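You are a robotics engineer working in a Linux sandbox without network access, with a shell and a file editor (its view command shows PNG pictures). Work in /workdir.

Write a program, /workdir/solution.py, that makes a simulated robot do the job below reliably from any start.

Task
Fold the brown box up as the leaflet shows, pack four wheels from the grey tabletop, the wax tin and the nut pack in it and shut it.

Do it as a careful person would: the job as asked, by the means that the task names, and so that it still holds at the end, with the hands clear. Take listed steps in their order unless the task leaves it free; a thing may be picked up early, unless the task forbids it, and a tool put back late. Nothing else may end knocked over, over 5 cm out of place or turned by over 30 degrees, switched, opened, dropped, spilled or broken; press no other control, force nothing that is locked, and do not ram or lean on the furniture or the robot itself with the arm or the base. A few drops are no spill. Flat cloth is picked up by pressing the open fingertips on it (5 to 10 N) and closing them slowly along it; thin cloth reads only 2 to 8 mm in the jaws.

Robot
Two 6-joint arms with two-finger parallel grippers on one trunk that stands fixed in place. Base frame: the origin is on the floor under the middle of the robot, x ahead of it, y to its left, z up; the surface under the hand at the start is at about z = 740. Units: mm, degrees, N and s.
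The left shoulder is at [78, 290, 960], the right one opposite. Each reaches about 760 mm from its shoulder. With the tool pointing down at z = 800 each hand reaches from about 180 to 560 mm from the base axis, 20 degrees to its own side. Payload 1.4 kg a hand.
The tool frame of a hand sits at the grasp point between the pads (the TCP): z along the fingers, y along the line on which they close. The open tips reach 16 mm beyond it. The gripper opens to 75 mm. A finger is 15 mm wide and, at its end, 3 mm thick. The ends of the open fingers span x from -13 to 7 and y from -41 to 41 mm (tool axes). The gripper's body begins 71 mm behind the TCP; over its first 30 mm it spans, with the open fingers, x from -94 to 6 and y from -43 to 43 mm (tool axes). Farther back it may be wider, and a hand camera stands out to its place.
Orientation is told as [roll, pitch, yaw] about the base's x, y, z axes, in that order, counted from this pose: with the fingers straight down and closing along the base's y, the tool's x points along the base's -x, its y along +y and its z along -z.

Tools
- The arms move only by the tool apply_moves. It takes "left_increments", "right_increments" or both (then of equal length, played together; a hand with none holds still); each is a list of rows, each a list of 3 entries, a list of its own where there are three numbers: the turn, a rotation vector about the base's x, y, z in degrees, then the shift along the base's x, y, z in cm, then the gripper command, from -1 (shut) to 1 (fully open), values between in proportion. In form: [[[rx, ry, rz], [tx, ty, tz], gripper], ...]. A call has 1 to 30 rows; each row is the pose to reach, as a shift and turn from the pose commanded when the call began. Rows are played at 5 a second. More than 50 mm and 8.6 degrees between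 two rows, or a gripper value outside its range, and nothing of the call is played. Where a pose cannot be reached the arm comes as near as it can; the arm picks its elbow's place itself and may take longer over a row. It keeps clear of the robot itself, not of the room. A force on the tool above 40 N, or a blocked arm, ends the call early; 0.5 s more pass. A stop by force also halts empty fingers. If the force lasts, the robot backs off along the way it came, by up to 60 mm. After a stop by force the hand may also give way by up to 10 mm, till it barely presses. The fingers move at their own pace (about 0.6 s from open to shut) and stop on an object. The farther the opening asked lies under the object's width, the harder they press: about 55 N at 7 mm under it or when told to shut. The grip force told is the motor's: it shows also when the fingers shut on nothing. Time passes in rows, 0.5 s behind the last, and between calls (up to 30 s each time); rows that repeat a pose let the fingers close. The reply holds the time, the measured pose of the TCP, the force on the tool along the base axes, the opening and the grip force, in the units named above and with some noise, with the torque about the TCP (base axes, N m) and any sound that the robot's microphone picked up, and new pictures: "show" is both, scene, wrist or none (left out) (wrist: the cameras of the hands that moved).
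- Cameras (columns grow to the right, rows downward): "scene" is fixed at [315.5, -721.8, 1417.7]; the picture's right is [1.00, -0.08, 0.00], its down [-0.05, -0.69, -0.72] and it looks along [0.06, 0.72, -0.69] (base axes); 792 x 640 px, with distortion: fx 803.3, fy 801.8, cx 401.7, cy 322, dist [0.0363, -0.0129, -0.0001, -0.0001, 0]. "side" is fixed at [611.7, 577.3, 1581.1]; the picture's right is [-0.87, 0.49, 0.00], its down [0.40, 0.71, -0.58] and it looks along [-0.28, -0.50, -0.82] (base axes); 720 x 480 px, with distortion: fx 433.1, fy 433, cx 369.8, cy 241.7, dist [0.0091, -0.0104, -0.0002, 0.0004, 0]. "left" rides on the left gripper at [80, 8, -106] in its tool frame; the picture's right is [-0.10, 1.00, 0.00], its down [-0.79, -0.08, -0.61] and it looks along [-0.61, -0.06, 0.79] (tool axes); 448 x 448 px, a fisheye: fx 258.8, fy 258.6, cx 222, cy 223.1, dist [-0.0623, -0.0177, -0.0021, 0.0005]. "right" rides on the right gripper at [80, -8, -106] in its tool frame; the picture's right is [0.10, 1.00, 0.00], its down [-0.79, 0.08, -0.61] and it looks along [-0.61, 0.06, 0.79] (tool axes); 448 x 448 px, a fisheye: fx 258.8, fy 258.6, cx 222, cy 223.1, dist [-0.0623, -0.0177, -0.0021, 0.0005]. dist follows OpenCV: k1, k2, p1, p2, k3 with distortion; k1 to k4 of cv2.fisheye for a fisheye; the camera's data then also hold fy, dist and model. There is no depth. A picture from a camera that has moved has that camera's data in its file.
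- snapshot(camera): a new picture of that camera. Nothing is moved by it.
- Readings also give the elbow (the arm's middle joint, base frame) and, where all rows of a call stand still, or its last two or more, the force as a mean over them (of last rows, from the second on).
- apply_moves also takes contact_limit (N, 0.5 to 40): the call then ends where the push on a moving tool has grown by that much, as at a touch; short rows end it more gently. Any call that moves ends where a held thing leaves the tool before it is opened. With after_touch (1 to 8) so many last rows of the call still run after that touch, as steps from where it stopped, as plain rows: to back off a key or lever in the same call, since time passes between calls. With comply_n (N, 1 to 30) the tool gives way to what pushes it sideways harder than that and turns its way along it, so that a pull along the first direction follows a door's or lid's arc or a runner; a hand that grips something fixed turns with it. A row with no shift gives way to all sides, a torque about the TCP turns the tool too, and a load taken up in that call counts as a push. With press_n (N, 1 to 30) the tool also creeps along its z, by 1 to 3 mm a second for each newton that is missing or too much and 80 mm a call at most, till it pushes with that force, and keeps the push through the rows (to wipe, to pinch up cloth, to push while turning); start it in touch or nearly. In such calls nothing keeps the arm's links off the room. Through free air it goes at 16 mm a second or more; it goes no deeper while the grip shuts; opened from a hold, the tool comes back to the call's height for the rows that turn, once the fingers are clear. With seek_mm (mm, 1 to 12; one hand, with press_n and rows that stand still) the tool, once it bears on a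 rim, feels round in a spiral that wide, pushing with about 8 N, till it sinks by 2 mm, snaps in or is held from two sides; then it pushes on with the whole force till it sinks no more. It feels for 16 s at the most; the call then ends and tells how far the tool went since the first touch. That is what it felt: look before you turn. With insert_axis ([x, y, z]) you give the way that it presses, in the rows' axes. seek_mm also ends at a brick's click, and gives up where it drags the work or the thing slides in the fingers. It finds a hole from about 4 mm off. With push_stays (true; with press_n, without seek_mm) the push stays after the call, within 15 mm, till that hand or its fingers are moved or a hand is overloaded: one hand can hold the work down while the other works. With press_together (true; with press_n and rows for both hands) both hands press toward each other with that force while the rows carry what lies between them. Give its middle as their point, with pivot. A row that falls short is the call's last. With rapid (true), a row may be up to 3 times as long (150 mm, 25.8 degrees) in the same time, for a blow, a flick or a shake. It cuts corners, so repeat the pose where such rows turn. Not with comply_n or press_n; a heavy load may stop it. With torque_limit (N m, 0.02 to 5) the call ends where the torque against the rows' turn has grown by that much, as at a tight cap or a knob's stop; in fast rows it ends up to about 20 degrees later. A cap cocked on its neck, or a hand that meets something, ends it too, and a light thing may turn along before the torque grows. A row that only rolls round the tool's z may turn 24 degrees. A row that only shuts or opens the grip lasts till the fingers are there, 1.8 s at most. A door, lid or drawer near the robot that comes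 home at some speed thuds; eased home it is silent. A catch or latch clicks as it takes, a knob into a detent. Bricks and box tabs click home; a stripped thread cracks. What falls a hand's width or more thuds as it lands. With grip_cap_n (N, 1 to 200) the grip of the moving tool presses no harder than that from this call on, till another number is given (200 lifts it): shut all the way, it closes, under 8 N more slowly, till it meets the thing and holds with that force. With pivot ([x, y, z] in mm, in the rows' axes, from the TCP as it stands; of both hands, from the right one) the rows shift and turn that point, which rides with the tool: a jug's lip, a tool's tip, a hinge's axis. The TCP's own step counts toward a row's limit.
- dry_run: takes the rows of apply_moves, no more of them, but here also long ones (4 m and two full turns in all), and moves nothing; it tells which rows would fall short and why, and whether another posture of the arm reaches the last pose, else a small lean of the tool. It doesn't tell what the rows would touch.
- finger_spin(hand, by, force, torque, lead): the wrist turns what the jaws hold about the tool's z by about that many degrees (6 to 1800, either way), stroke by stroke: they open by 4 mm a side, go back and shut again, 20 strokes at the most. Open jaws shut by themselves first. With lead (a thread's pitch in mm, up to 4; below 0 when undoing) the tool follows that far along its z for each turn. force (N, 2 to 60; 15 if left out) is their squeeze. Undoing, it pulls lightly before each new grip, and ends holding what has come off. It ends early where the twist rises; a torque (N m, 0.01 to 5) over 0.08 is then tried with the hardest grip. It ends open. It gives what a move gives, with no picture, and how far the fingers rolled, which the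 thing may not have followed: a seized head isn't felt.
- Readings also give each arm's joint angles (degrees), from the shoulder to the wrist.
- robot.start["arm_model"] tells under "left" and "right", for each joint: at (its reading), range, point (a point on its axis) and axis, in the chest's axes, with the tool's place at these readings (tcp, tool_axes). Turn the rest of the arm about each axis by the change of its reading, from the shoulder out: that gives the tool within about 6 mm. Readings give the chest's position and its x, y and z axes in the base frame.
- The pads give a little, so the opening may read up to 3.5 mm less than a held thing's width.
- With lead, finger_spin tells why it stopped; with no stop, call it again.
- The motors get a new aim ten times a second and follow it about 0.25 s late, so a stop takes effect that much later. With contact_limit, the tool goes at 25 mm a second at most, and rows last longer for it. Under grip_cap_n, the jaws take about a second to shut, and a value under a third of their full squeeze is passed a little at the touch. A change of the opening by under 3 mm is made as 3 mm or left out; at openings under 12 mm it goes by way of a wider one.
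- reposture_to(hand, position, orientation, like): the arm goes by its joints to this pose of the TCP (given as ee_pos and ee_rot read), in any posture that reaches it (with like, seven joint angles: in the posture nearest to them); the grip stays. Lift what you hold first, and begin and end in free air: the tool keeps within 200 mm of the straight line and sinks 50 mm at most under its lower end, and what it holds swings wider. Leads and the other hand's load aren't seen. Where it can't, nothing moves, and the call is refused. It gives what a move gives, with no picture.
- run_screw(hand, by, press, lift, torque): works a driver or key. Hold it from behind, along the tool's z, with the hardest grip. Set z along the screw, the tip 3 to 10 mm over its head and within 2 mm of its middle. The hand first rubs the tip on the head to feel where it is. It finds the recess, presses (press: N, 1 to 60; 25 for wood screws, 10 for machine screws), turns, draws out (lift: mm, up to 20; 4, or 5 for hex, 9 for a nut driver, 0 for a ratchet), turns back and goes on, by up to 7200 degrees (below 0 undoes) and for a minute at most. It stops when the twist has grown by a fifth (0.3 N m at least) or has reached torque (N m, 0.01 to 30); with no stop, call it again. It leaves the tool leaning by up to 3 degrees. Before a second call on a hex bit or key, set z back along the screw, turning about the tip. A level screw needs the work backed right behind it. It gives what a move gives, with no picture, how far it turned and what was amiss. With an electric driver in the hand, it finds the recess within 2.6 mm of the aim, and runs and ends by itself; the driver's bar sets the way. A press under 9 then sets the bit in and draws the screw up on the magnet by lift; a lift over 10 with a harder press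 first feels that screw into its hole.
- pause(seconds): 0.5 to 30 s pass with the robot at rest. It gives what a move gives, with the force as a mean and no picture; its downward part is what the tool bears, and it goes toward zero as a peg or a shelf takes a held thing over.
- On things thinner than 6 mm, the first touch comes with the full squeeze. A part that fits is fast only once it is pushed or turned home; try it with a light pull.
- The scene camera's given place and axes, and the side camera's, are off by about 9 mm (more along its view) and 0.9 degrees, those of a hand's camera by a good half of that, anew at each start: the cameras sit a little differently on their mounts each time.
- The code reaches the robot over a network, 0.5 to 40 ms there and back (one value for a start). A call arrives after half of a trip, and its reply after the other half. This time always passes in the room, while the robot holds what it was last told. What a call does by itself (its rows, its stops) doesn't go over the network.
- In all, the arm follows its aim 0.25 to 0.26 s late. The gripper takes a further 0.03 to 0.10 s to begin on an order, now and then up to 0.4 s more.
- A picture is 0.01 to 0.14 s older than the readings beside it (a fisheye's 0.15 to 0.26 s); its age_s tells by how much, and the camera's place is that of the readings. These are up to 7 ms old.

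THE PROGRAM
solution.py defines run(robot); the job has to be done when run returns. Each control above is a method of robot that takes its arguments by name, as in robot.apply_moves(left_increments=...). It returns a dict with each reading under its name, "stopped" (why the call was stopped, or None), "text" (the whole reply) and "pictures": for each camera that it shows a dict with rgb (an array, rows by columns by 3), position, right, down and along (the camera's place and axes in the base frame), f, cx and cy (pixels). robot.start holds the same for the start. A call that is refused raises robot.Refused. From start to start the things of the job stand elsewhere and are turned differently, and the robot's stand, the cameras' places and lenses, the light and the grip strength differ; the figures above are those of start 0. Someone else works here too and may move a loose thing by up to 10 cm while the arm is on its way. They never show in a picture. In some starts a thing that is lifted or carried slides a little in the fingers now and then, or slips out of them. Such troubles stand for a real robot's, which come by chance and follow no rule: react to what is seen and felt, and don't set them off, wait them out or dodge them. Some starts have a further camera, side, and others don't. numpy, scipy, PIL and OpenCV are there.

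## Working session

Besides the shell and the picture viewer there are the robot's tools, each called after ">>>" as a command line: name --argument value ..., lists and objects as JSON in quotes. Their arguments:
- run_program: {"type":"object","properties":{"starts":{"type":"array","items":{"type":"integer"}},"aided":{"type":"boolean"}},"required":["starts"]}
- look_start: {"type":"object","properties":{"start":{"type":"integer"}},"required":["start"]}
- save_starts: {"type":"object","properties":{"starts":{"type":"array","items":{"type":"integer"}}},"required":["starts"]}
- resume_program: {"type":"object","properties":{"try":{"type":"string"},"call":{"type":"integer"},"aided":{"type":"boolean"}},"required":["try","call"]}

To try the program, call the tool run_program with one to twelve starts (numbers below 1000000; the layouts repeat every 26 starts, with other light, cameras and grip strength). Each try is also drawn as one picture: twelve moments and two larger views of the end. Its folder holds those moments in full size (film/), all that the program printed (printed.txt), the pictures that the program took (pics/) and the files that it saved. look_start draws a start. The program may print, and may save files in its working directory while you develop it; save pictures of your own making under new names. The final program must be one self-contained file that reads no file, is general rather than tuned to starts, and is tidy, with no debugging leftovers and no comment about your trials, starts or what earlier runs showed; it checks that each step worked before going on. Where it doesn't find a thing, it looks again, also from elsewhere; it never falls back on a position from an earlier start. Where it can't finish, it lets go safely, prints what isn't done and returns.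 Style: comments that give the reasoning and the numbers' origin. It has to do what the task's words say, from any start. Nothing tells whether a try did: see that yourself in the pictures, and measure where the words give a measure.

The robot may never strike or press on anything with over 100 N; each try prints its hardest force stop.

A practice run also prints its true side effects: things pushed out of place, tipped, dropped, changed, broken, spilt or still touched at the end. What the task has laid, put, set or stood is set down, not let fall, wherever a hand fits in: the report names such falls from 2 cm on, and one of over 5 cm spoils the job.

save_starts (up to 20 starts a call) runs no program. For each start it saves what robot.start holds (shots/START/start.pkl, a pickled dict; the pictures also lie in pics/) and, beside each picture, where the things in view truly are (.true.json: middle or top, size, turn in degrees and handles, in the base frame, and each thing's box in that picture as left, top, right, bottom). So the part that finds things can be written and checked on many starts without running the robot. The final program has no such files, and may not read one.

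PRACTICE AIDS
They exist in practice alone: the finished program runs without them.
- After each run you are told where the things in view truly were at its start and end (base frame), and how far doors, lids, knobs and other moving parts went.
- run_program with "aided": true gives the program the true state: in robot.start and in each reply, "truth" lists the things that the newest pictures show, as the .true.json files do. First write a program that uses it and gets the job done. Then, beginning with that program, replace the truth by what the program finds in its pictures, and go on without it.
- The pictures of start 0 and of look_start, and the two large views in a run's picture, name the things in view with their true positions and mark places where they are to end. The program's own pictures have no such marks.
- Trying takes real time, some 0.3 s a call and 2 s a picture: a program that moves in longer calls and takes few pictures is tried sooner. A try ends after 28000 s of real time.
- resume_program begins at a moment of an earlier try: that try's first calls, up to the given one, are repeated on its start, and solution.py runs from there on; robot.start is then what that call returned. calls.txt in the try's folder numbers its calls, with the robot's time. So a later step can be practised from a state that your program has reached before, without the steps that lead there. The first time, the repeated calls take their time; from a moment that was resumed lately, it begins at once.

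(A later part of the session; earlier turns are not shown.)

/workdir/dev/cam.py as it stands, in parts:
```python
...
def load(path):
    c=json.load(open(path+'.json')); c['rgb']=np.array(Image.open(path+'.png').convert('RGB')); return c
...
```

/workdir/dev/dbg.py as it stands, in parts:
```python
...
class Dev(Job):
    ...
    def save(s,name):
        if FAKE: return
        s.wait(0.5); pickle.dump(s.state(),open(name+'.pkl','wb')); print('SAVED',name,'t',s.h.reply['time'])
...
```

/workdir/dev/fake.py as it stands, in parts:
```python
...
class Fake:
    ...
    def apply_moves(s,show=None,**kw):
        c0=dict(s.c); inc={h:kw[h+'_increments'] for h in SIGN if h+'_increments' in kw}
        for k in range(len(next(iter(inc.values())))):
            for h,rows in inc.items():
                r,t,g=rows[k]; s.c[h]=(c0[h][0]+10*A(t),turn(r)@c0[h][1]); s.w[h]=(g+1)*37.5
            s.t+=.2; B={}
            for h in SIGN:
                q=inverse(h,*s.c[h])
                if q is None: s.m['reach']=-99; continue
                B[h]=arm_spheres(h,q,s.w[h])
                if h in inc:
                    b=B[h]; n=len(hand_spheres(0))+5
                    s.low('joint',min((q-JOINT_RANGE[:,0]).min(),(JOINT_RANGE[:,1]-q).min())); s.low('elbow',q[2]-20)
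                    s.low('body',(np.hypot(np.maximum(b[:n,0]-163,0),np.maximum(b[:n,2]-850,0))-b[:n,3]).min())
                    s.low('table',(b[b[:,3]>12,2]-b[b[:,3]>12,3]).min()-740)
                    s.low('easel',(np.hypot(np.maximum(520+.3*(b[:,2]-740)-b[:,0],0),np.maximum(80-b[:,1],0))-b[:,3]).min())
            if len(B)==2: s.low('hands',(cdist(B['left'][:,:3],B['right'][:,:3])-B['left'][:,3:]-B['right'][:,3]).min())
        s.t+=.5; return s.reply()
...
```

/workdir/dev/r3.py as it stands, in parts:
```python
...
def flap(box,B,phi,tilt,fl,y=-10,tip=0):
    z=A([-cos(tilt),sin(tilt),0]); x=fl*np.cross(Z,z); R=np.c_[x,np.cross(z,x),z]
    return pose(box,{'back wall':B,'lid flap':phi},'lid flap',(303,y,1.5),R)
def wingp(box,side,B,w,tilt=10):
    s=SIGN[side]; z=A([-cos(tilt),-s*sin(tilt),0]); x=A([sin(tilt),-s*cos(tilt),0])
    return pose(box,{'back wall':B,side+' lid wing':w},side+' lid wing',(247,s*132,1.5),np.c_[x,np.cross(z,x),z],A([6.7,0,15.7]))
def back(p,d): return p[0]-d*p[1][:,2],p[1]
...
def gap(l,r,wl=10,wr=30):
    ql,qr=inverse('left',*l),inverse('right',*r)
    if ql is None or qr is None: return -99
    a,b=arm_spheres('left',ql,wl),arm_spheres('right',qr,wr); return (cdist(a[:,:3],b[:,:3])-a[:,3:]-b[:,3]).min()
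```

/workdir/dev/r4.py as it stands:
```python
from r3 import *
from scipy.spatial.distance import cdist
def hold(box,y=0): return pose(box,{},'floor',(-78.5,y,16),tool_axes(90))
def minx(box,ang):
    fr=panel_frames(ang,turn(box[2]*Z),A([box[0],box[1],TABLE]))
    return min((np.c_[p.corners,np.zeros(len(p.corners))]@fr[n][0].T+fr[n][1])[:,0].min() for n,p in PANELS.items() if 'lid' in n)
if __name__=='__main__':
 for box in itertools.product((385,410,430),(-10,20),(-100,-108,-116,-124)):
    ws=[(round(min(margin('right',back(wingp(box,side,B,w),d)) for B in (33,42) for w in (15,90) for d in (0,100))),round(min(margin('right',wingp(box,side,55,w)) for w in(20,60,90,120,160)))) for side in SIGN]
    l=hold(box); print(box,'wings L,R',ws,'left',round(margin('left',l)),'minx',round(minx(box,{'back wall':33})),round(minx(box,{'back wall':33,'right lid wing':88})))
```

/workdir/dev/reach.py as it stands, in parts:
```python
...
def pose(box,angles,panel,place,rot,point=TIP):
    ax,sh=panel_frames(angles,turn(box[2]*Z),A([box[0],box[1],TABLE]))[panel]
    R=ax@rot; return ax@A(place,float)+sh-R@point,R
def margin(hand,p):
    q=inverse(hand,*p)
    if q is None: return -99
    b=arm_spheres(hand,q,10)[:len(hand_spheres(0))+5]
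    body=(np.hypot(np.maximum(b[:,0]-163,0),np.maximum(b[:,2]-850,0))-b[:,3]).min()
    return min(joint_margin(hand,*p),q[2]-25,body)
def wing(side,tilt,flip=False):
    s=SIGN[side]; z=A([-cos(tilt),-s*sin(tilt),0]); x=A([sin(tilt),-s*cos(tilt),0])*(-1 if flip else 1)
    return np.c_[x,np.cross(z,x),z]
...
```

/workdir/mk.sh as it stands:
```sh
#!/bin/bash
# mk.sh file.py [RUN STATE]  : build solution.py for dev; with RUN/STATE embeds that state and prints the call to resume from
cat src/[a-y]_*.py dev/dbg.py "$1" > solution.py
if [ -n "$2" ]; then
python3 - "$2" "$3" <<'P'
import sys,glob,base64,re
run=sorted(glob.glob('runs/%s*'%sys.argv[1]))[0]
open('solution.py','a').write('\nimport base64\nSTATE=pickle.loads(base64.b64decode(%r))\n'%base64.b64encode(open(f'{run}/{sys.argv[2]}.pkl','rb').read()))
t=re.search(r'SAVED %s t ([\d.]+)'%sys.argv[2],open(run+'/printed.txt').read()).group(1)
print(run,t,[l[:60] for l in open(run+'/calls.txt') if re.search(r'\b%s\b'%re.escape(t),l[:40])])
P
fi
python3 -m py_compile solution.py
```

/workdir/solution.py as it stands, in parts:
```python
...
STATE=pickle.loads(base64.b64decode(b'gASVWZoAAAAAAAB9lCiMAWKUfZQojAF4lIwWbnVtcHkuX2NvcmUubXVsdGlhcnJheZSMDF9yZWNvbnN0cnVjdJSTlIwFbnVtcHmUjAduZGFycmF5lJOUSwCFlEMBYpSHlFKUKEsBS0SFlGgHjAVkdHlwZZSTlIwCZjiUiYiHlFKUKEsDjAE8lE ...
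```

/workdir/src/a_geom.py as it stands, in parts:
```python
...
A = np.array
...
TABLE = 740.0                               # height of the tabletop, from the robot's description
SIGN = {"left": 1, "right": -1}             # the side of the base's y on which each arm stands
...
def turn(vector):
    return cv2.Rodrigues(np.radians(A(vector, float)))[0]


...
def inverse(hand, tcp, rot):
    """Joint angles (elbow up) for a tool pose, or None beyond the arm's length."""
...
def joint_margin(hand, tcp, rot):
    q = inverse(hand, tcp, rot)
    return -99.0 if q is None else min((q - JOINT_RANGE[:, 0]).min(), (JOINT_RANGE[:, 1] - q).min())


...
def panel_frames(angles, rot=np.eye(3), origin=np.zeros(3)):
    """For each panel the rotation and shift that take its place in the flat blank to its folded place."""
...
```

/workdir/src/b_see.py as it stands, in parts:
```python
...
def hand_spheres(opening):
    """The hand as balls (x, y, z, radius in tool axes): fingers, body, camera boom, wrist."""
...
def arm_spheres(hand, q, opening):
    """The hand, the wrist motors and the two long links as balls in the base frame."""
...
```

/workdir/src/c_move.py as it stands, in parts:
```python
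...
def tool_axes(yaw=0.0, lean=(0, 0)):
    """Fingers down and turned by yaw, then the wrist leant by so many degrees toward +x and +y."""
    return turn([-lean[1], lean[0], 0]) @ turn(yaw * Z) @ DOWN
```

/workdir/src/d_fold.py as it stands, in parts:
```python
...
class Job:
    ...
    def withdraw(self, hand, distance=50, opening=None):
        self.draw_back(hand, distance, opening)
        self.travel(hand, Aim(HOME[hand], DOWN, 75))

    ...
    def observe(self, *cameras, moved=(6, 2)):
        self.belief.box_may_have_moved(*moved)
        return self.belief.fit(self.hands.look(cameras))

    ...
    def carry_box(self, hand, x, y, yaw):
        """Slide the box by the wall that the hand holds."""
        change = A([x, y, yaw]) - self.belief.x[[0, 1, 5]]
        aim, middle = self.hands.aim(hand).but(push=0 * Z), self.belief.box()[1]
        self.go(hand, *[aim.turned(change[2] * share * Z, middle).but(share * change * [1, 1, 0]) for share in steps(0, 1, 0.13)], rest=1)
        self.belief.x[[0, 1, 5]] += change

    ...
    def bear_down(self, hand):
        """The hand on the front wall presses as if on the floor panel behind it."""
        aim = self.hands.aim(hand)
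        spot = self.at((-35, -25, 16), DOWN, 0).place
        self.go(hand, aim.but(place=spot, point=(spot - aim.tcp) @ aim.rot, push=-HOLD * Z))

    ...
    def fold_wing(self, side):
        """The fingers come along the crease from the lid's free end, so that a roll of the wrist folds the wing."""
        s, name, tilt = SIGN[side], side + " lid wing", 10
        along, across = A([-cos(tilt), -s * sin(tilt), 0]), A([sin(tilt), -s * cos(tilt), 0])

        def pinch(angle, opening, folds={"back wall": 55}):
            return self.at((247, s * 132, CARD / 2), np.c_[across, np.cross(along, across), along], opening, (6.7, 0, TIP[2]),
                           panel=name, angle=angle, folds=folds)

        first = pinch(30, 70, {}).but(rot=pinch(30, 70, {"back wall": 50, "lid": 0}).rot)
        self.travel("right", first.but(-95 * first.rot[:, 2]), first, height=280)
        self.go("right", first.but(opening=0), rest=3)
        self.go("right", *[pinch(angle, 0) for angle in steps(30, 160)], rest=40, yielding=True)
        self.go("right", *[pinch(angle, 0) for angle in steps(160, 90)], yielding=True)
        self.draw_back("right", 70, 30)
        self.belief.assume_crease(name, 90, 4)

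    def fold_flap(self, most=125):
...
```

>>> resume_program --try "runs/048_start24" --call 256 --aided true

```text
start 24: the program crashed; ended at 486 s after 9 calls; force stops 0; side effects: tyre box front is still touched; tyre box inner is still touched; picture: runs/049_start24/film.png
truly, at the start (base frame, mm): brown box middle [340.0, -43.0, 742.0], turned -83.0 degrees; wheel middle [318.0, 181.0, 754.0], turned -80.0 degrees; brown box inside top [341.0, -42.0, 743.0], turned -83.0 degrees; wheel middle [361.0, 320.0, 754.0], turned -74.0 degrees; wheel middle [463.0, 341.0, 754.0], turned -44.0 degrees; wheel middle [414.0, 187.0, 754.0], turned -52.0 degrees; wax tin middle [570.0, -275.0, 753.0], turned -9.0 degrees; nut pack middle [399.0, -339.0, 751.0], turned -177.0 degrees; brown box front wall middle [234.0, -56.0, 741.0], turned to 0.0 degrees (shut 90.0, open 0.0); brown box wall top middle [206.0, -59.0, 741.0], turned to 0.0 degrees (shut 90.0, open 0.0); brown box inner wall middle [179.0, -62.0, 741.0], turned to 0.0 degrees (shut 90.0, open 0.0); brown box right front ear middle [250.0, -191.0, 742.0], turned to 0.0 degrees (shut 90.0, open 0.0); brown box right side middle [356.0, -178.0, 742.0], turned to -0.0 degrees (shut 90.0, open 0.0); brown box left front ear middle [216.0, 79.0, 742.0], turned to 0.0 degrees (shut 90.0, open 0.0); brown box left side middle [323.0, 93.0, 742.0], turned to -0.0 degrees (shut 90.0, open 0.0); brown box back wall middle [445.0, -29.0, 742.0], turned to -0.0 degrees (shut 90.0, open 0.0)
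truly, at the end (base frame, mm): brown box middle [458.0, -21.0, 741.0], turned 145.0 degrees; wheel middle [318.0, 182.0, 754.0], turned -80.0 degrees; brown box inside top [457.0, -22.0, 743.0], turned 145.0 degrees; wheel middle [361.0, 320.0, 754.0], turned -74.0 degrees; wheel middle [463.0, 341.0, 754.0], turned -44.0 degrees; wheel middle [414.0, 187.0, 754.0], turned -52.0 degrees; wax tin middle [475.0, -386.0, 753.0], turned 87.0 degrees; nut pack middle [399.0, -339.0, 751.0], turned -177.0 degrees; brown box right front ear middle [435.0, 91.0, 767.0], turned to 89.9 degrees (shut 90.0, open 0.0); brown box inner wall middle [501.0, 41.0, 767.0], turned to 98.5 degrees (shut 90.0, open 0.0); brown box front wall middle [504.0, 46.0, 766.0], turned to 90.4 degrees (shut 90.0, open 0.0); brown box right lid wing middle [246.0, -102.0, 814.0], turned to 1.0 degrees (shut 90.0, open 0.0); brown box wall top middle [502.0, 43.0, 791.0], turned to 82.0 degrees (shut 90.0, open 0.0); brown box right side middle [366.0, 44.0, 766.0], turned to 89.0 degrees (shut 90.0, open 0.0); brown box lid flap middle [304.0, -238.0, 866.0], turned to 1.4 degrees (shut 90.0, open 0.0); brown box lid middle [351.0, -173.0, 812.0], turned to -0.7 degrees (shut 90.0, open 0.0)
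truly, parts that move: brown box front wall turns from 90 (shut) to 0 (open) degrees: 0 at the start, 0 to 90.4 on the way, 90.4 at the end; brown box wall top turns from 90 (shut) to 0 (open) degrees: 0 at the start, 0 to 84.4 on the way, 82 at the end; brown box inner wall turns from 90 (shut) to 0 (open) degrees: 0 at the start, 0 to 98.7 on the way, 98.5 at the end; brown box right front ear turns from 90 (shut) to 0 (open) degrees: 0 at the start, 0 to 89.9 on the way, 89.9 at the end; brown box right side turns from 90 (shut) to 0 (open) degrees: -0 at the start, -0 to 89 on the way, 89 at the end; brown box left front ear turns from 90 (shut) to 0 (open) degrees: 0 at the start, 0 to 0 on the way, 0 at the end; brown box left side turns from 90 (shut) to 0 (open) degrees: -0 at the start, -0 to 89 on the way, 89 at the end; brown box back wall turns from 90 (shut) to 0 (open) degrees: -0 at the start, -1.7 to 36.1 on the way, 34.4 at the end
1 carry_:887 l -44,-16,13 d 1,1,-0 F -2,-3,1 w8 box=409,-14,741,-90,0 I=98 B=35
2 carry_:887 l -99,36,13 d 2,3,1 F -2,-5,0 w8 box=457,-21,742,-125,0 I=99 T=82 B=34
3 OBS [ 455.  -20. -126.] -> [ 456.   -22.1 -125.1] true (457.0, -21.0, 742.0, -125.0, 0) [66.] I=99/99 F=90/90 T=80/82 sR=87/89 beR=87/98 B=36/34 sL=87/89
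4 bear_d:1029 l -35,-25,16 d -2,4,-2 F 2,3,16 w8 box=458,-21,741,-125,0 I=99 T=82 B=34
SAVED turned t 480.4
5 fold_w:1064 r 226,-138,131 d 0,0,0 F -0,-1,2 w72 box=458,-21,741,-125,0 I=98 T=82 B=34 right hand out of reach, approached as far as the arm can: row 23 (row 23: the arm would meet the robot's body; short by 17.0 mm and 0.0 degrees)
Traceback (most recent call last):
  File "solution.py", line 1172, in run
    d.fold_wing('right'); d.fold_wing('left'); d.withdraw('right',0); d.observe('scene'); d.save('wings')
    ~~~~~~~~~~~^^^^^^^^^
  File "solution.py", line 1064, in fold_wing
    self.travel("right", first.but(-95 * first.rot[:, 2]), first, height=280)
    ~~~~~~~~~~~^^^^^^^^^^^^^^^^^^^^^^^^^^^^^^^^^^^^^^^^^^^^^^^^^^^^^^^^^^^^^^
  File "solution.py", line 783, in travel
    self.go(hand, *route, goal, *then, speed=200, **options)
    ~~~~~~~^^^^^^^^^^^^^^^^^^^^^^^^^^^^^^^^^^^^^^^^^^^^^^^^^
  File "solution.py", line 757, in go
    self.both({hand: list(aims)}, **options)
    ~~~~~~~~~^^^^^^^^^^^^^^^^^^^^^^^^^^^^^^^
  File "solution.py", line 1134, in both
    if err: raise err
            ^^^^^^^^^
  File "solution.py", line 1123, in both
    try: Job.both(s,paths,**kw)
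         ~~~~~~~~^^^^^^^^^^^^^^
  File "solution.py", line 767, in both
    raise Unfinished("a hand met something: " + self.hands.trouble)
<run_path>.Unfinished: a hand met something: right hand out of reach, approached as far as the arm can: row 23 (row 23: the arm would meet the robot's body; short by 17.0 mm and 0.0 degrees)
```

```bash
cd /workdir/dev && cat > r5.py <<'E'
from r4 import *
def first(box,side,B,Bo,w=10):
    R=wingp(box,side,Bo,w)[1]; p0=wingp(box,side,B,w); tip=p0[0]+p0[1]@A([6.7,0,15.7]); return (tip-R@A([6.7,0,15.7]),R)
def m75(p):
    q=inverse('right',*p)
    if q is None: return -99
    b=arm_spheres('right',q,70)[:len(hand_spheres(0))+5]
    return min(joint_margin('right',*p),q[2]-25,(np.hypot(np.maximum(b[:,0]-163,0),np.maximum(b[:,2]-850,0))-b[:,3]).min()-10)
def tipped(box,p,a):
    Q=turn(box[2]*Z); e=A([box[0],box[1],TABLE])+Q@[-81.5,0,0]; R=turn(Q[:,1]*-a); return e+R@(p[0]-e),R@p[1]
for box in itertools.product((470,490,510),(-15,-40),(-100,-106,-112,-118)):
    print(box,[(w,round(min(m75(back(first(box,'right',B,55,w),d)) for B in (33,42) for d in (0,95)))) for w in (25,40)],round(min(margin('right',back(wingp(box,'right',55,w),d)) for w,d in((40,0),(60,0),(90,0),(90,70),(120,0),(160,0)))),'left',round(margin('left',hold(box,-68))))
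for box in itertools.product((400,425,450),(-15,),(-120,-126,-132)):
  for tip in (18,25):
    print(box,tip,[round(min(m75(back(tipped(box,wingp(box,s,B,w),tip),d)) for B in (35,42) for w,d in((15,0),(15,95),(60,0),(90,0),(90,70),(120,0),(160,0)))) for s in SIGN],'left',round(margin('left',tipped(box,hold(box,-50),tip))))
E
python3 r5.py
```

```text
(470, -15, -100) [(25, -22), (40, -1)] 23 left 36
(470, -15, -106) [(25, 0), (40, 18)] 31 left 34
(470, -15, -112) [(25, 5), (40, 19)] 33 left 33
(470, -15, -118) [(25, -3), (40, 17)] 36 left 31
(470, -40, -100) [(25, -34), (40, -11)] 17 left 33
(470, -40, -106) [(25, -13), (40, 7)] 29 left 31
(470, -40, -112) [(25, 5), (40, 17)] 31 left 30
(470, -40, -118) [(25, -3), (40, 17)] 32 left 27
(490, -15, -100) [(25, -22), (40, -2)] 21 left 32
(490, -15, -106) [(25, -2), (40, 16)] 30 left 30
(490, -15, -112) [(25, 14), (40, 22)] 34 left 28
(490, -15, -118) [(25, 8), (40, 23)] 37 left 26
(490, -40, -100) [(25, -32), (40, -10)] 15 left 29
(490, -40, -106) [(25, -13), (40, 6)] 28 left 27
(490, -40, -112) [(25, 10), (40, 20)] 32 left 24
(490, -40, -118) [(25, 8), (40, 20)] 35 left 19
(510, -15, -100) [(25, -22), (40, -2)] 19 left 27
(510, -15, -106) [(25, -4), (40, 14)] 30 left 25
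(510, -15, -112) [(25, 17), (40, 25)] 33 left 21
(510, -15, -118) [(25, 18), (40, 26)] 36 left 14
(510, -40, -100) [(25, -31), (40, -10)] 13 left 23
(510, -40, -106) [(25, -13), (40, 6)] 26 left 17
(510, -40, -112) [(25, 8), (40, 23)] 32 left 10
(510, -40, -118) [(25, 16), (40, 23)] 35 left -6
(400, -15, -120) 18 [-4, 20] left 39
(400, -15, -120) 25 [-99, 6] left 37
(400, -15, -126) 18 [4, 20] left 33
(400, -15, -126) 25 [-13, 6] left 30
(400, -15, -132) 18 [10, 19] left 28
(400, -15, -132) 25 [-4, 5] left 23
(425, -15, -120) 18 [-10, 20] left 33
(425, -15, -120) 25 [-99, 6] left 31
(425, -15, -126) 18 [1, 21] left 27
(425, -15, -126) 25 [-99, 5] left 23
(425, -15, -132) 18 [8, 21] left 21
(425, -15, -132) 25 [-8, 5] left 14
(450, -15, -120) 18 [-99, 20] left 27
(450, -15, -120) 25 [-99, 4] left 24
(450, -15, -126) 18 [-3, 21] left 19
(450, -15, -126) 25 [-99, 4] left 14
(450, -15, -132) 18 [6, 21] left 5
(450, -15, -132) 25 [-19, 3] left -99
```

```bash
cd /workdir && sed -i 's/first = pinch(30, 70, {}).but(rot=pinch(30, 70, {"back wall": 50, "lid": 0}).rot)/first = pinch(35, 70, {}).but(rot=pinch(35, 70, {"back wall": 53, "lid": 0}).rot)/; s/for angle in steps(30, 160)\]/for angle in steps(35, 160)]/' src/d_fold.py && cat > dev/e9.py <<'E'
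QUIET=('right side','left side','right front ear','left front ear','front wall','wall top','inner wall','right back ear','left back ear')
def run(robot):
    d=Dev(robot,STATE); d.trace=2
    d.carry_box('left',490,-27,-112); d.observe('scene'); d.bear_down('left')
    d.fold_wing('right'); d.withdraw('right',0); d.save('wing')
    d.carry_box('left',450,-15,-127); d.observe('scene'); d.bear_down('left')
    d.fold_wing('left'); d.withdraw('right',0); d.observe('scene'); d.save('wings')
    d.carry_box('left',385,-15,-75); d.observe('scene'); d.bear_down('left')
    d.fold_flap(); d.withdraw('right',0); d.observe('scene'); d.save('flap')
E
./mk.sh dev/e9.py 049 turned && python3 dev/fake.py
```

```text
runs/049_start24 480.4 ['264 480.4 s pause\n']
carry_box:887 ['left'] {'easel': -7}
bear_down:1029 ['left'] {'table': 1, 'easel': -6}
carry_box:887 ['left'] {'easel': -4}
fold_wing:1064 ['right'] {'joint': 5}
fake done, t=102
```

```bash
cd /workdir && cat dev/top.py; python3 - <<'P'
import json
print([t['name'] for t in json.load(open('shots/24/pics/000_scene.true.json'))] if 0 else '')
import glob; print(glob.glob('shots/24/*'),glob.glob('shots/24/pics/*'))
P
```

```text
import sys,pickle,glob
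exec(open('src/a_geom.py').read()+open('src/b_see.py').read())
from PIL import Image
def top(view,step=4,z=TABLE):
    g=np.stack(np.meshgrid(np.arange(60,900,step),np.arange(620,-620,-step),[z]),-1)[:,:,0]
    px=view.pixels(g).astype(np.float32)
    im=cv2.remap(view.picture['rgb'],px[...,0],px[...,1],cv2.INTER_LINEAR); im[~view.inside(g)]=0
    return im
if __name__=='__main__':
    ims=[]
    for s in range(26):
        st=pickle.load(open(f'shots/{s}/start.pkl','rb'))
        im=top(View('scene',st))
        if 'side' in st['pictures']:
            i2=top(View('side',st)); m=im.sum(2)==0; im[m]=i2[m]
        for x in (200,400,600,800): cv2.line(im,((x-60)//4,0),((x-60)//4,400),(0,0,255))
        for y in (-400,-200,0,200,400): cv2.line(im,(0,(620-y)//4),(400,(620-y)//4),(0,0,255))
        cv2.putText(im,str(s),(3,15),0,.5,(255,255,0)); ims.append(im)
    ims+=[ims[0]*0]*2
    Image.fromarray(np.vstack([np.hstack(ims[i:i+7]) for i in range(0,28,7)])).save('dev/v.png')

['shots/24/start.pkl', 'shots/24/pics'] ['shots/24/pics/000_scene.png', 'shots/24/pics/000_left.json', 'shots/24/pics/000_left.png', 'shots/24/pics/000_side.true.json', 'shots/24/pics/000_scene.json', 'shots/24/pics/000_scene.true.json', 'shots/24/pics/000_right.true.json', 'shots/24/pics/000_right.png', 'shots/24/pics/000_left.true.json', 'shots/24/pics/000_side.json', 'shots/24/pics/000_right.json', 'shots/24/pics/000_side.png']
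```

```bash
cd /workdir && python3 dev/top.py
```

```text
(no output)
```

View /workdir/dev/v.png

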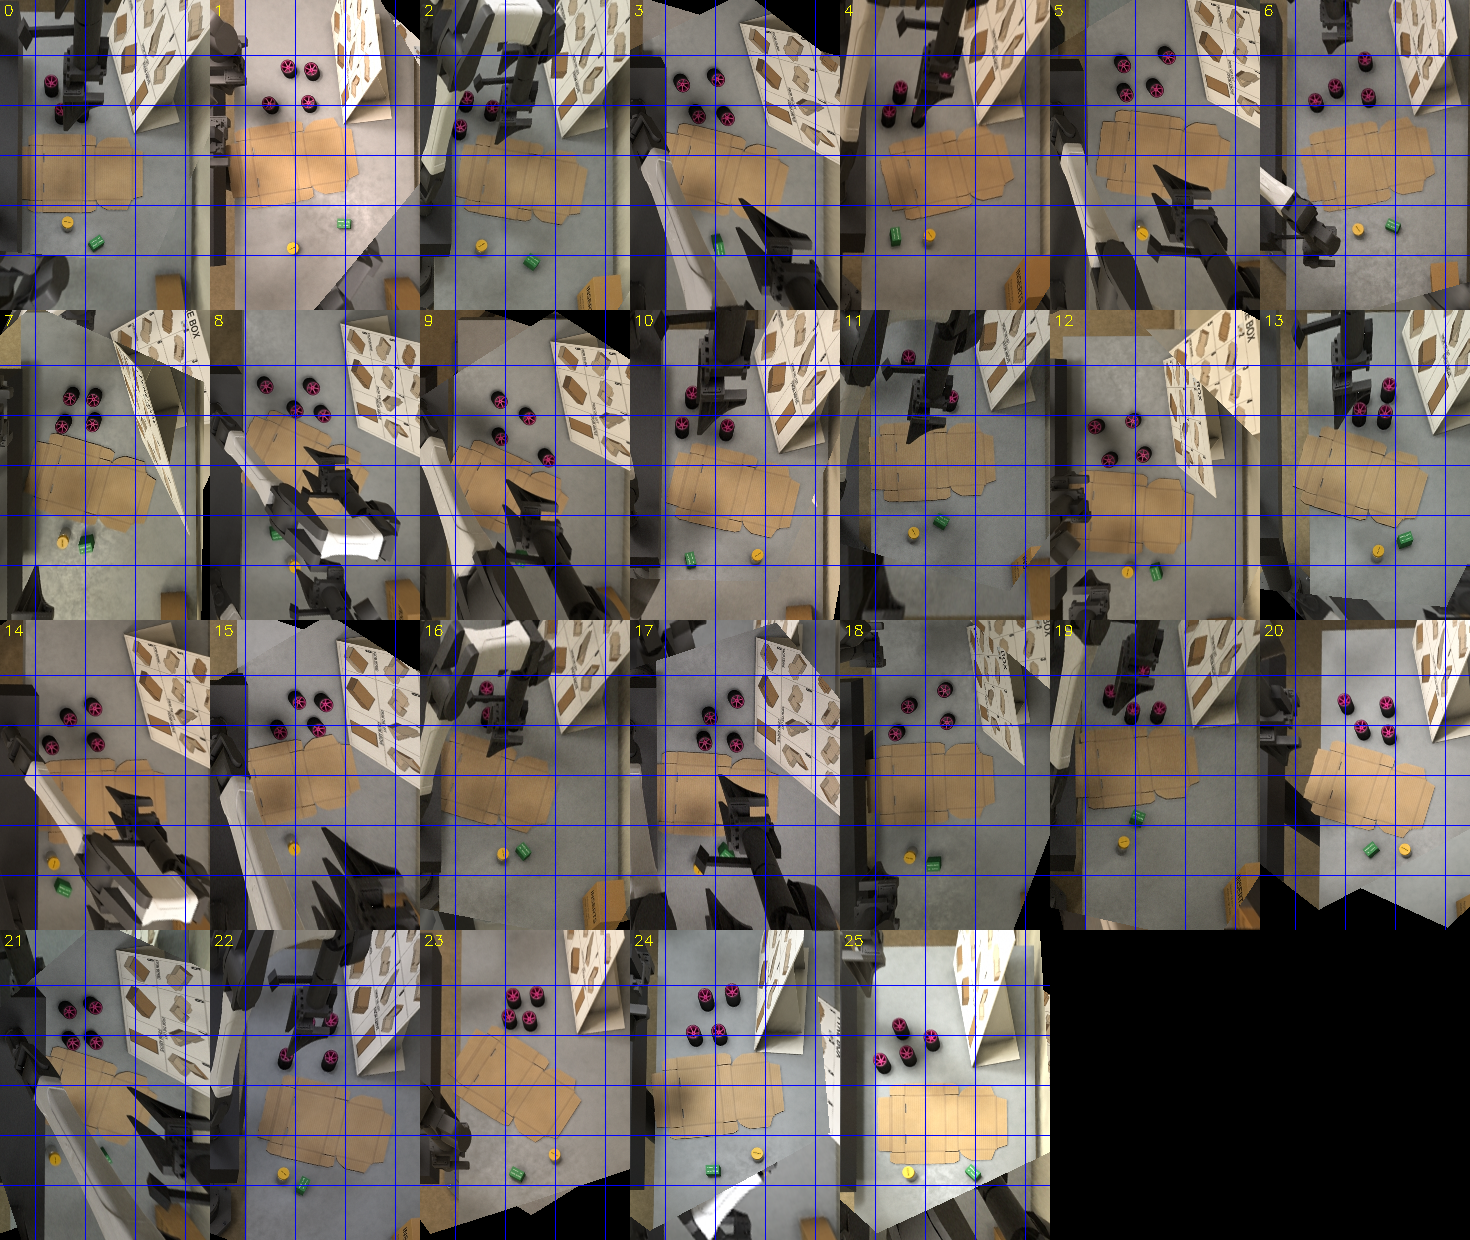

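```bash
cd /workdir && python3 - <<'P'
s=open('dev/fake.py').read()
s=s.replace("np.maximum(520+.3*(b[:,2]-740)-b[:,0],0),np.maximum(80-b[:,1],0)","np.maximum(np.interp(b[:,1],[30,130,400],[600,550,490])+.3*(b[:,2]-740)-b[:,0],0),np.maximum(30-b[:,1],0)")
open('dev/fake.py','w').write(s)
P
python3 dev/fake.py
```

```text
bear_down:1029 ['left'] {'table': 1}
fold_wing:1064 ['right'] {'joint': 5}
fake done, t=102
```

>>> resume_program --try "runs/049_start24" --call 264 --aided true

```text
start 24: the program ran to its end; ended at 591 s after 36 calls; force stops 0; side effects: tyre box front is still touched; tyre box inner is still touched; picture: runs/050_start24/film.png
truly, at the start (base frame, mm): brown box middle [340.0, -43.0, 742.0], turned -83.0 degrees; wheel middle [318.0, 181.0, 754.0], turned -80.0 degrees; brown box inside top [341.0, -42.0, 743.0], turned -83.0 degrees; wheel middle [361.0, 320.0, 754.0], turned -74.0 degrees; wheel middle [463.0, 341.0, 754.0], turned -44.0 degrees; wheel middle [414.0, 187.0, 754.0], turned -52.0 degrees; wax tin middle [570.0, -275.0, 753.0], turned -9.0 degrees; nut pack middle [399.0, -339.0, 751.0], turned -177.0 degrees; brown box front wall middle [234.0, -56.0, 741.0], turned to 0.0 degrees (shut 90.0, open 0.0); brown box wall top middle [206.0, -59.0, 741.0], turned to 0.0 degrees (shut 90.0, open 0.0); brown box inner wall middle [179.0, -62.0, 741.0], turned to 0.0 degrees (shut 90.0, open 0.0); brown box right front ear middle [250.0, -191.0, 742.0], turned to 0.0 degrees (shut 90.0, open 0.0); brown box right side middle [356.0, -178.0, 742.0], turned to -0.0 degrees (shut 90.0, open 0.0); brown box left front ear middle [216.0, 79.0, 742.0], turned to 0.0 degrees (shut 90.0, open 0.0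); brown box left side middle [323.0, 93.0, 742.0], turned to -0.0 degrees (shut 90.0, open 0.0); brown box back wall middle [445.0, -29.0, 742.0], turned to -0.0 degrees (shut 90.0, open 0.0)
truly, at the end (base frame, mm): brown box middle [381.0, -12.0, 741.0], turned -165.0 degrees; wheel middle [318.0, 182.0, 754.0], turned -80.0 degrees; brown box inside top [382.0, -14.0, 743.0], turned -165.0 degrees; wheel middle [361.0, 320.0, 754.0], turned -74.0 degrees; wheel middle [463.0, 341.0, 754.0], turned -44.0 degrees; wheel middle [414.0, 187.0, 754.0], turned -52.0 degrees; wax tin middle [475.0, -386.0, 753.0], turned 87.0 degrees; nut pack middle [399.0, -339.0, 751.0], turned -177.0 degrees; brown box right front ear middle [281.0, 42.0, 767.0], turned to 89.8 degrees (shut 90.0, open 0.0); brown box inner wall middle [362.0, 60.0, 767.0], turned to 99.2 degrees (shut 90.0, open 0.0); brown box front wall middle [360.0, 66.0, 766.0], turned to 90.3 degrees (shut 90.0, open 0.0); brown box wall top middle [361.0, 63.0, 791.0], turned to 81.3 degrees (shut 90.0, open 0.0); brown box right side middle [273.0, -42.0, 766.0], turned to 88.9 degrees (shut 90.0, open 0.0); brown box left front ear middle [441.0, 85.0, 767.0], turned to 89.8 degrees (shut 90.0, open 0.0); brown box right back ear middle [319.0, -107.0, 766.0], turned to 97.4 degrees (shut 90.0, open 0.0); brown box back wall middle [408.0, -111.0, 755.0], turned to 32.9 degrees (shut 90.0, open 0.0)
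truly, parts that move: brown box front wall turns from 90 (shut) to 0 (open) degrees: 0 at the start, 0 to 90.5 on the way, 90.3 at the end; brown box wall top turns from 90 (shut) to 0 (open) degrees: 0 at the start, 0 to 83.7 on the way, 81.3 at the end; brown box inner wall turns from 90 (shut) to 0 (open) degrees: 0 at the start, 0 to 99.3 on the way, 99.2 at the end; brown box right front ear turns from 90 (shut) to 0 (open) degrees: 0 at the start, 0 to 89.9 on the way, 89.8 at the end; brown box right side turns from 90 (shut) to 0 (open) degrees: -0 at the start, -0 to 89 on the way, 88.9 at the end; brown box left front ear turns from 90 (shut) to 0 (open) degrees: 0 at the start, 0 to 89.9 on the way, 89.8 at the end; brown box left side turns from 90 (shut) to 0 (open) degrees: -0 at the start, -0 to 89 on the way, 89 at the end; brown box back wall turns from 90 (shut) to 0 (open) degrees: -0 at the start, -0 to 35.8 on the way, 32.9 at the end
3 r 399,-43,221 d 2,1,-5 F -1,-2,-1 w75 box=487,-23,741,-114,0 I=98 B=36
SAVED wing t 523.2
11 carry_:887 l -39,-55,16 d 1,4,1 F 1,5,-0 w8 box=455,-12,741,-125,0 I=99 T=82 B=35
12 OBS [ 450.  -15. -127.] -> [ 454.7  -12.4 -126.1] true (455.0, -12.0, 741.0, -125.0, 0) [71.] feR=90/90 I=99/99 F=90/90 T=80/82 sR=87/89 beR=87/97 B=36/35
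13 bear_d:1029 l -35,-25,16 d -1,2,-3 F 1,4,14 w8 box=455,-12,741,-126,0 I=99 T=82 B=35
14 fold_w:1064 r 209,127,108 d 1,2,-4 F 1,-2,1 w72 box=455,-12,741,-126,0 I=99 T=82 B=36
15 fold_w:1065 r 209,127,108 d -3,0,1 F 2,3,5 w4 box=454,-11,741,-126,0 wL=32 I=99 T=82 L=14 B=26
16 fold_w:1066 r 171,84,141 d 1,3,-3 F -4,1,-1 w2 box=457,-11,741,-124,0 wL=156 I=99 T=82 fl=-14 L=4 B=47
17 fold_w:1067 r 158,107,150 d 1,2,-3 F 3,-3,-0 w2 box=456,-11,741,-125,0 wL=91 I=99 T=82 L=3 B=48
18 fold_w:1068 r 189,107,213 d 2,3,-4 F -0,-0,-4 w30 box=456,-10,741,-125,0 I=99 T=82 wL=91 ~pitch=35 ~L=16
19 withdr:792 r 189,107,213 d 2,3,-4 F -1,1,-1 w30 box=456,-10,741,-125,0 I=99 T=82 wL=91 ~pitch=35 ~L=16
20 withdr:793 r 394,83,221 d 2,2,-4 F -2,3,1 w75 box=456,-10,741,-125,0 I=99 T=82 B=35
21 OBS [ 454.7  -12.4 -126.1] -> [ 455.2  -11.  -125.3] true (456.0, -10.0, 741.0, -125.0, 0) [70.] feR=90/90 I=99/99 F=90/90 T=80/82 sR=87/89 beR=87/97 B=36/35
SAVED wings t 559.7
22 carry_:887 l 41,-96,16 d 1,0,1 F -1,4,-0 w8 box=382,-14,742,-76,0 I=99 T=81 B=35
23 OBS [385. -15. -75.] -> [381.8 -14.3 -76.1] true (382.0, -14.0, 742.0, -76.0, 0) [82.] feR=90/90 I=99/99 F=90/90 T=80/81 sR=86/89 feL=90/90 beR=88/97 B=36/35
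24 bear_d:1029 l -35,-25,16 d -2,-3,-2 F 2,4,14 w8 box=381,-13,741,-75,0 I=99 T=81 B=35
25 fold_f:1074 r 262,-10,129 d 2,-0,-5 F 1,-1,2 w50 box=381,-13,741,-75,0 I=99 T=81 wR=91 B=35
26 fold_f:1075 r 262,-10,129 d 2,-0,-4 F 1,-1,3 w2 box=381,-13,741,-75,0 fl=7 I=99 T=81 wR=91 B=33
27 fold_f:1076 r 239,-10,114 d -2,2,-9 F -2,0,1 w2 box=381,-13,741,-75,0 fl=127 I=99 T=81 wR=91 B=29
28 fold_f:1077 r 244,-10,135 d -1,3,-2 F -1,-0,-4 w2 box=381,-13,741,-75,0 fl=72 I=99 T=81 wR=91 B=33
29 fold_f:1078 r 232,-49,180 d 3,1,-3 F 0,2,-1 w30 box=381,-13,741,-75,0 I=99 T=81 fl=72 wR=91 B=33
30 withdr:792 r 232,-49,180 d 3,1,-3 F 0,0,-2 w30 box=381,-13,741,-75,0 I=99 T=81 fl=72 wR=91 B=33
31 withdr:793 r 333,-177,221 d 3,-0,-5 F -2,-4,-1 w75 box=381,-12,741,-75,0 I=99 T=81 B=33
32 OBS [381.8 -14.3 -76.1] -> [381.6 -15.9 -75.2] true (381.0, -12.0, 741.0, -75.0, 0) [71.] feR=90/90 I=99/99 F=90/90 T=80/81 sR=86/89 feL=90/90 beR=88/97 B=36/33
SAVED flap t 590.7
```

View /workdir/runs/050_start24/film.png

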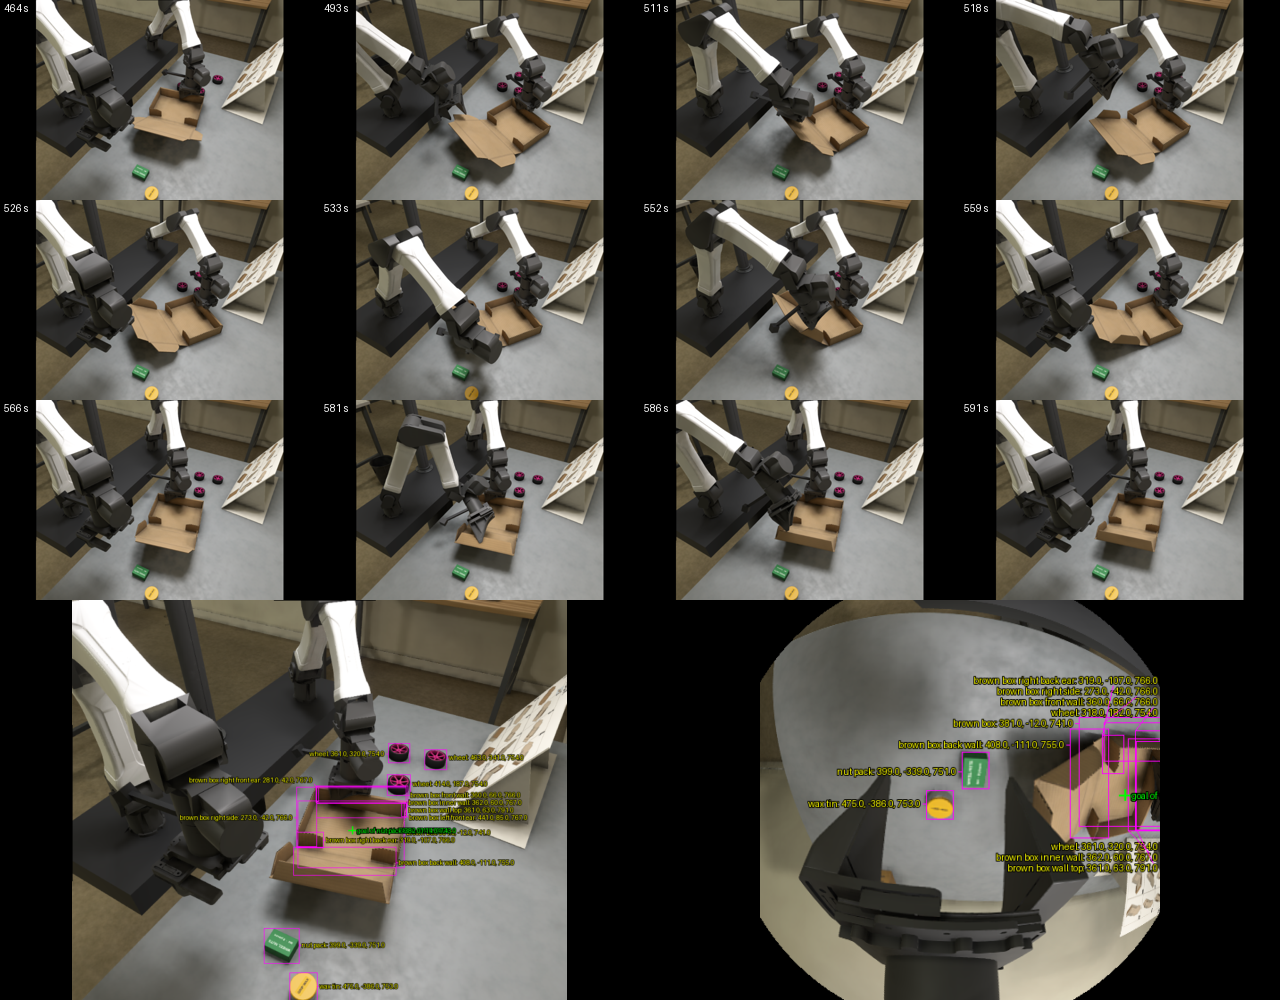

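```bash
cd /workdir && head -12 runs/050_start24/printed.txt | cut -c1-200
```

```text
1 carry_:887 l -44,-2,16 d 1,3,1 F 0,-1,0 w8 box=488,-27,742,-113,0 I=99 T=82 B=34
2 OBS [ 490.  -27. -112.] -> [ 486.2  -29.7 -113.1] true (488.0, -27.0, 742.0, -113.0, 0) [66.] feR=90/90 I=99/99 F=90/90 T=80/82 sR=87/89 beR=87/98 B=36/34
3 bear_d:1029 l -35,-25,16 d 0,2,-3 F 1,3,16 w8 box=488,-27,741,-113,0 I=98 T=82 B=34
4 fold_w:1064 r 209,-127,108 d 4,1,-6 F 1,-0,3 w72 box=488,-27,741,-113,0 I=98 B=35
5 fold_w:1065 r 209,-127,108 d -0,9,2 F 3,-3,4 w4 box=491,-24,741,-111,0 wR=33 I=98 L=12 B=26
6 fold_w:1066 r 172,-84,141 d 7,-23,-1 F 1,-2,3 w2 box=482,-26,741,-117,0 wR=156 I=98 fl=-10 L=2 B=48
7 fold_w:1067 r 158,-107,150 d 12,-7,-6 F -1,2,3 w2 box=487,-23,741,-114,0 wR=91 I=98 L=2 B=46
8 fold_w:1068 r 189,-107,213 d 1,2,-3 F -0,-0,-2 w30 box=487,-23,741,-114,0 I=98 wR=91 ~pitch=36 ~L=16
9 withdr:792 r 189,-107,213 d 2,2,-3 F -1,-1,-1 w30 box=487,-23,741,-114,0 I=98 wR=91 ~pitch=36 ~L=16
10 withdr:793 r 399,-43,221 d 2,1,-5 F -1,-2,-1 w75 box=487,-23,741,-114,0 I=98 B=36
SAVED wing t 523.2
11 carry_:887 l -39,-55,16 d 1,4,1 F 1,5,-0 w8 box=455,-12,741,-125,0 I=99 T=82 B=35
```

```bash
cd /workdir
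cd dev && cat > r6.py <<'E'
from r4 import *
def horn(box,lean,y,up=0): return pose(box,{},'floor',(-83,y,53+up),tool_axes(180,(-lean,0)),A([-7,0,15.7]))
def pusher(box,B,L,y,head,yaw,u=75):
    ax,sh=panel_frames({'back wall':B,'lid':L})['lid']; p=ax@A([131.3+u,y,0])+sh
    lean=np.interp(B+L,[33,90,180],[72,50,25])
    return pose(box,{},'floor',p,turn(head*Z)@tool_axes(yaw,(lean,0)))
if __name__=='__main__':
 for box in itertools.product((420,455),(-15,),(-105,-112,-120,-128)):
  for yl,yr in((-50,60),(50,-60)):
    l=round(min(margin('left',horn(box,a,yl,u)) for a in(38,20,-3) for u in (0,60)))
    r=sorted([(round(min(margin('right',back(pusher(box,B,L,yr,h,yw),d)) for B,L,d in((33,0,70),(33,0,0),(60,5,0),(90,15,0),(90,60,0),(90,90,0)))),round(min(gap(horn(box,a,yl),pusher(box,90,L,yr,h,yw),40,0) for a,L in((35,40),(35,65),(0,65),(0,80)))),h,yw) for h in(-20,0,20,40) for yw in(90,-90)])[::-1][:4]
    print(box,yl,'left',l,r)
 for box in ((455,-15,-120),(455,-15,-112),(420,-15,-105)):
    print(box,sorted([(round(min(margin('right',flap(box,B,ph,t,fl,y)) for ph in(10,45,80,125))),B,t,fl,y) for t in(-20,0,20,40,55) for fl in(1,-1) for B in (15,33) for y in (-40,10)])[::-1][:5])
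E
python3 r6.py
```

```text
(420, -15, -105) -50 left 13 [(18, -16, -20, 90), (16, 21, 0, 90), (-20, 56, 20, 90), (-27, -9, -20, -90)]
(420, -15, -105) 50 left 11 [(8, -9, 20, 90), (6, 0, 0, 90), (-12, 20, -20, 90), (-14, -17, 40, 90)]
(420, -15, -112) -50 left 21 [(20, -16, -20, 90), (17, 21, 0, 90), (0, 56, 20, 90), (-11, -9, -20, -90)]
(420, -15, -112) 50 left 5 [(17, -9, 20, 90), (-1, -17, 40, 90), (-16, 0, 0, 90), (-22, 20, -20, 90)]
(420, -15, -120) -50 left 19 [(17, 56, 20, 90), (16, 21, 0, 90), (1, -16, -20, 90), (-14, 88, 40, 90)]
(420, -15, -120) 50 left -99 [(14, -99, 40, 90), (-17, -99, 20, 90), (-20, -99, 0, 90), (-43, -99, 20, -90)]
(420, -15, -128) -50 left 5 [(16, 56, 20, 90), (3, 88, 40, 90), (0, 21, 0, 90), (-25, -16, -20, 90)]
(420, -15, -128) 50 left -99 [(-9, -99, 40, 90), (-20, -99, 20, 90), (-49, -99, 0, 90), (-53, -99, -20, -90)]
(455, -15, -105) -50 left 15 [(19, -16, -20, 90), (16, 21, 0, 90), (-20, -9, -20, -90), (-52, 0, 0, -90)]
(455, -15, -105) 50 left -99 [(16, 0, 0, 90), (4, -9, 20, 90), (0, 20, -20, 90), (-23, -17, 40, 90)]
(455, -15, -112) -50 left 23 [(23, -16, -20, 90), (16, 21, 0, 90), (-6, 56, 20, 90), (-6, -9, -20, -90)]
(455, -15, -112) 50 left -99 [(17, -99, 20, 90), (4, -99, 0, 90), (-8, -99, 40, 90), (-8, -99, -20, 90)]
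(455, -15, -120) -50 left 10 [(16, 56, 20, 90), (16, 21, 0, 90), (9, -16, -20, 90), (-25, 88, 40, 90)]
(455, -15, -120) 50 left -99 [(13, -99, 20, 90), (10, -99, 40, 90), (-11, -99, 0, 90), (-41, -99, 20, -90)]
(455, -15, -128) -50 left -14 [(18, 21, 0, 90), (16, 56, 20, 90), (-2, 88, 40, 90), (-12, -16, -20, 90)]
(455, -15, -128) 50 left -99 [(16, -99, 40, 90), (-12, -99, 20, 90), (-26, -99, 0, 90), (-56, -99, 40, -90)]
(455, -15, -120) [(-1, 15, 0, 1, 10), (-6, 15, -20, 1, -40), (-8, 33, 55, -1, 10), (-10, 33, 55, 1, 10), (-11, 33, 55, 1, -40)]
(455, -15, -112) [(20, 15, 20, 1, 10), (1, 33, 40, 1, 10), (0, 15, 40, 1, 10), (0, 15, 0, 1, 10), (0, 15, 0, 1, -40)]
(420, -15, -105) [(21, 15, 20, 1, 10), (13, 33, 40, 1, 10), (12, 15, 40, 1, 10), (8, 15, 0, 1, -40), (7, 15, 0, 1, 10)]
```

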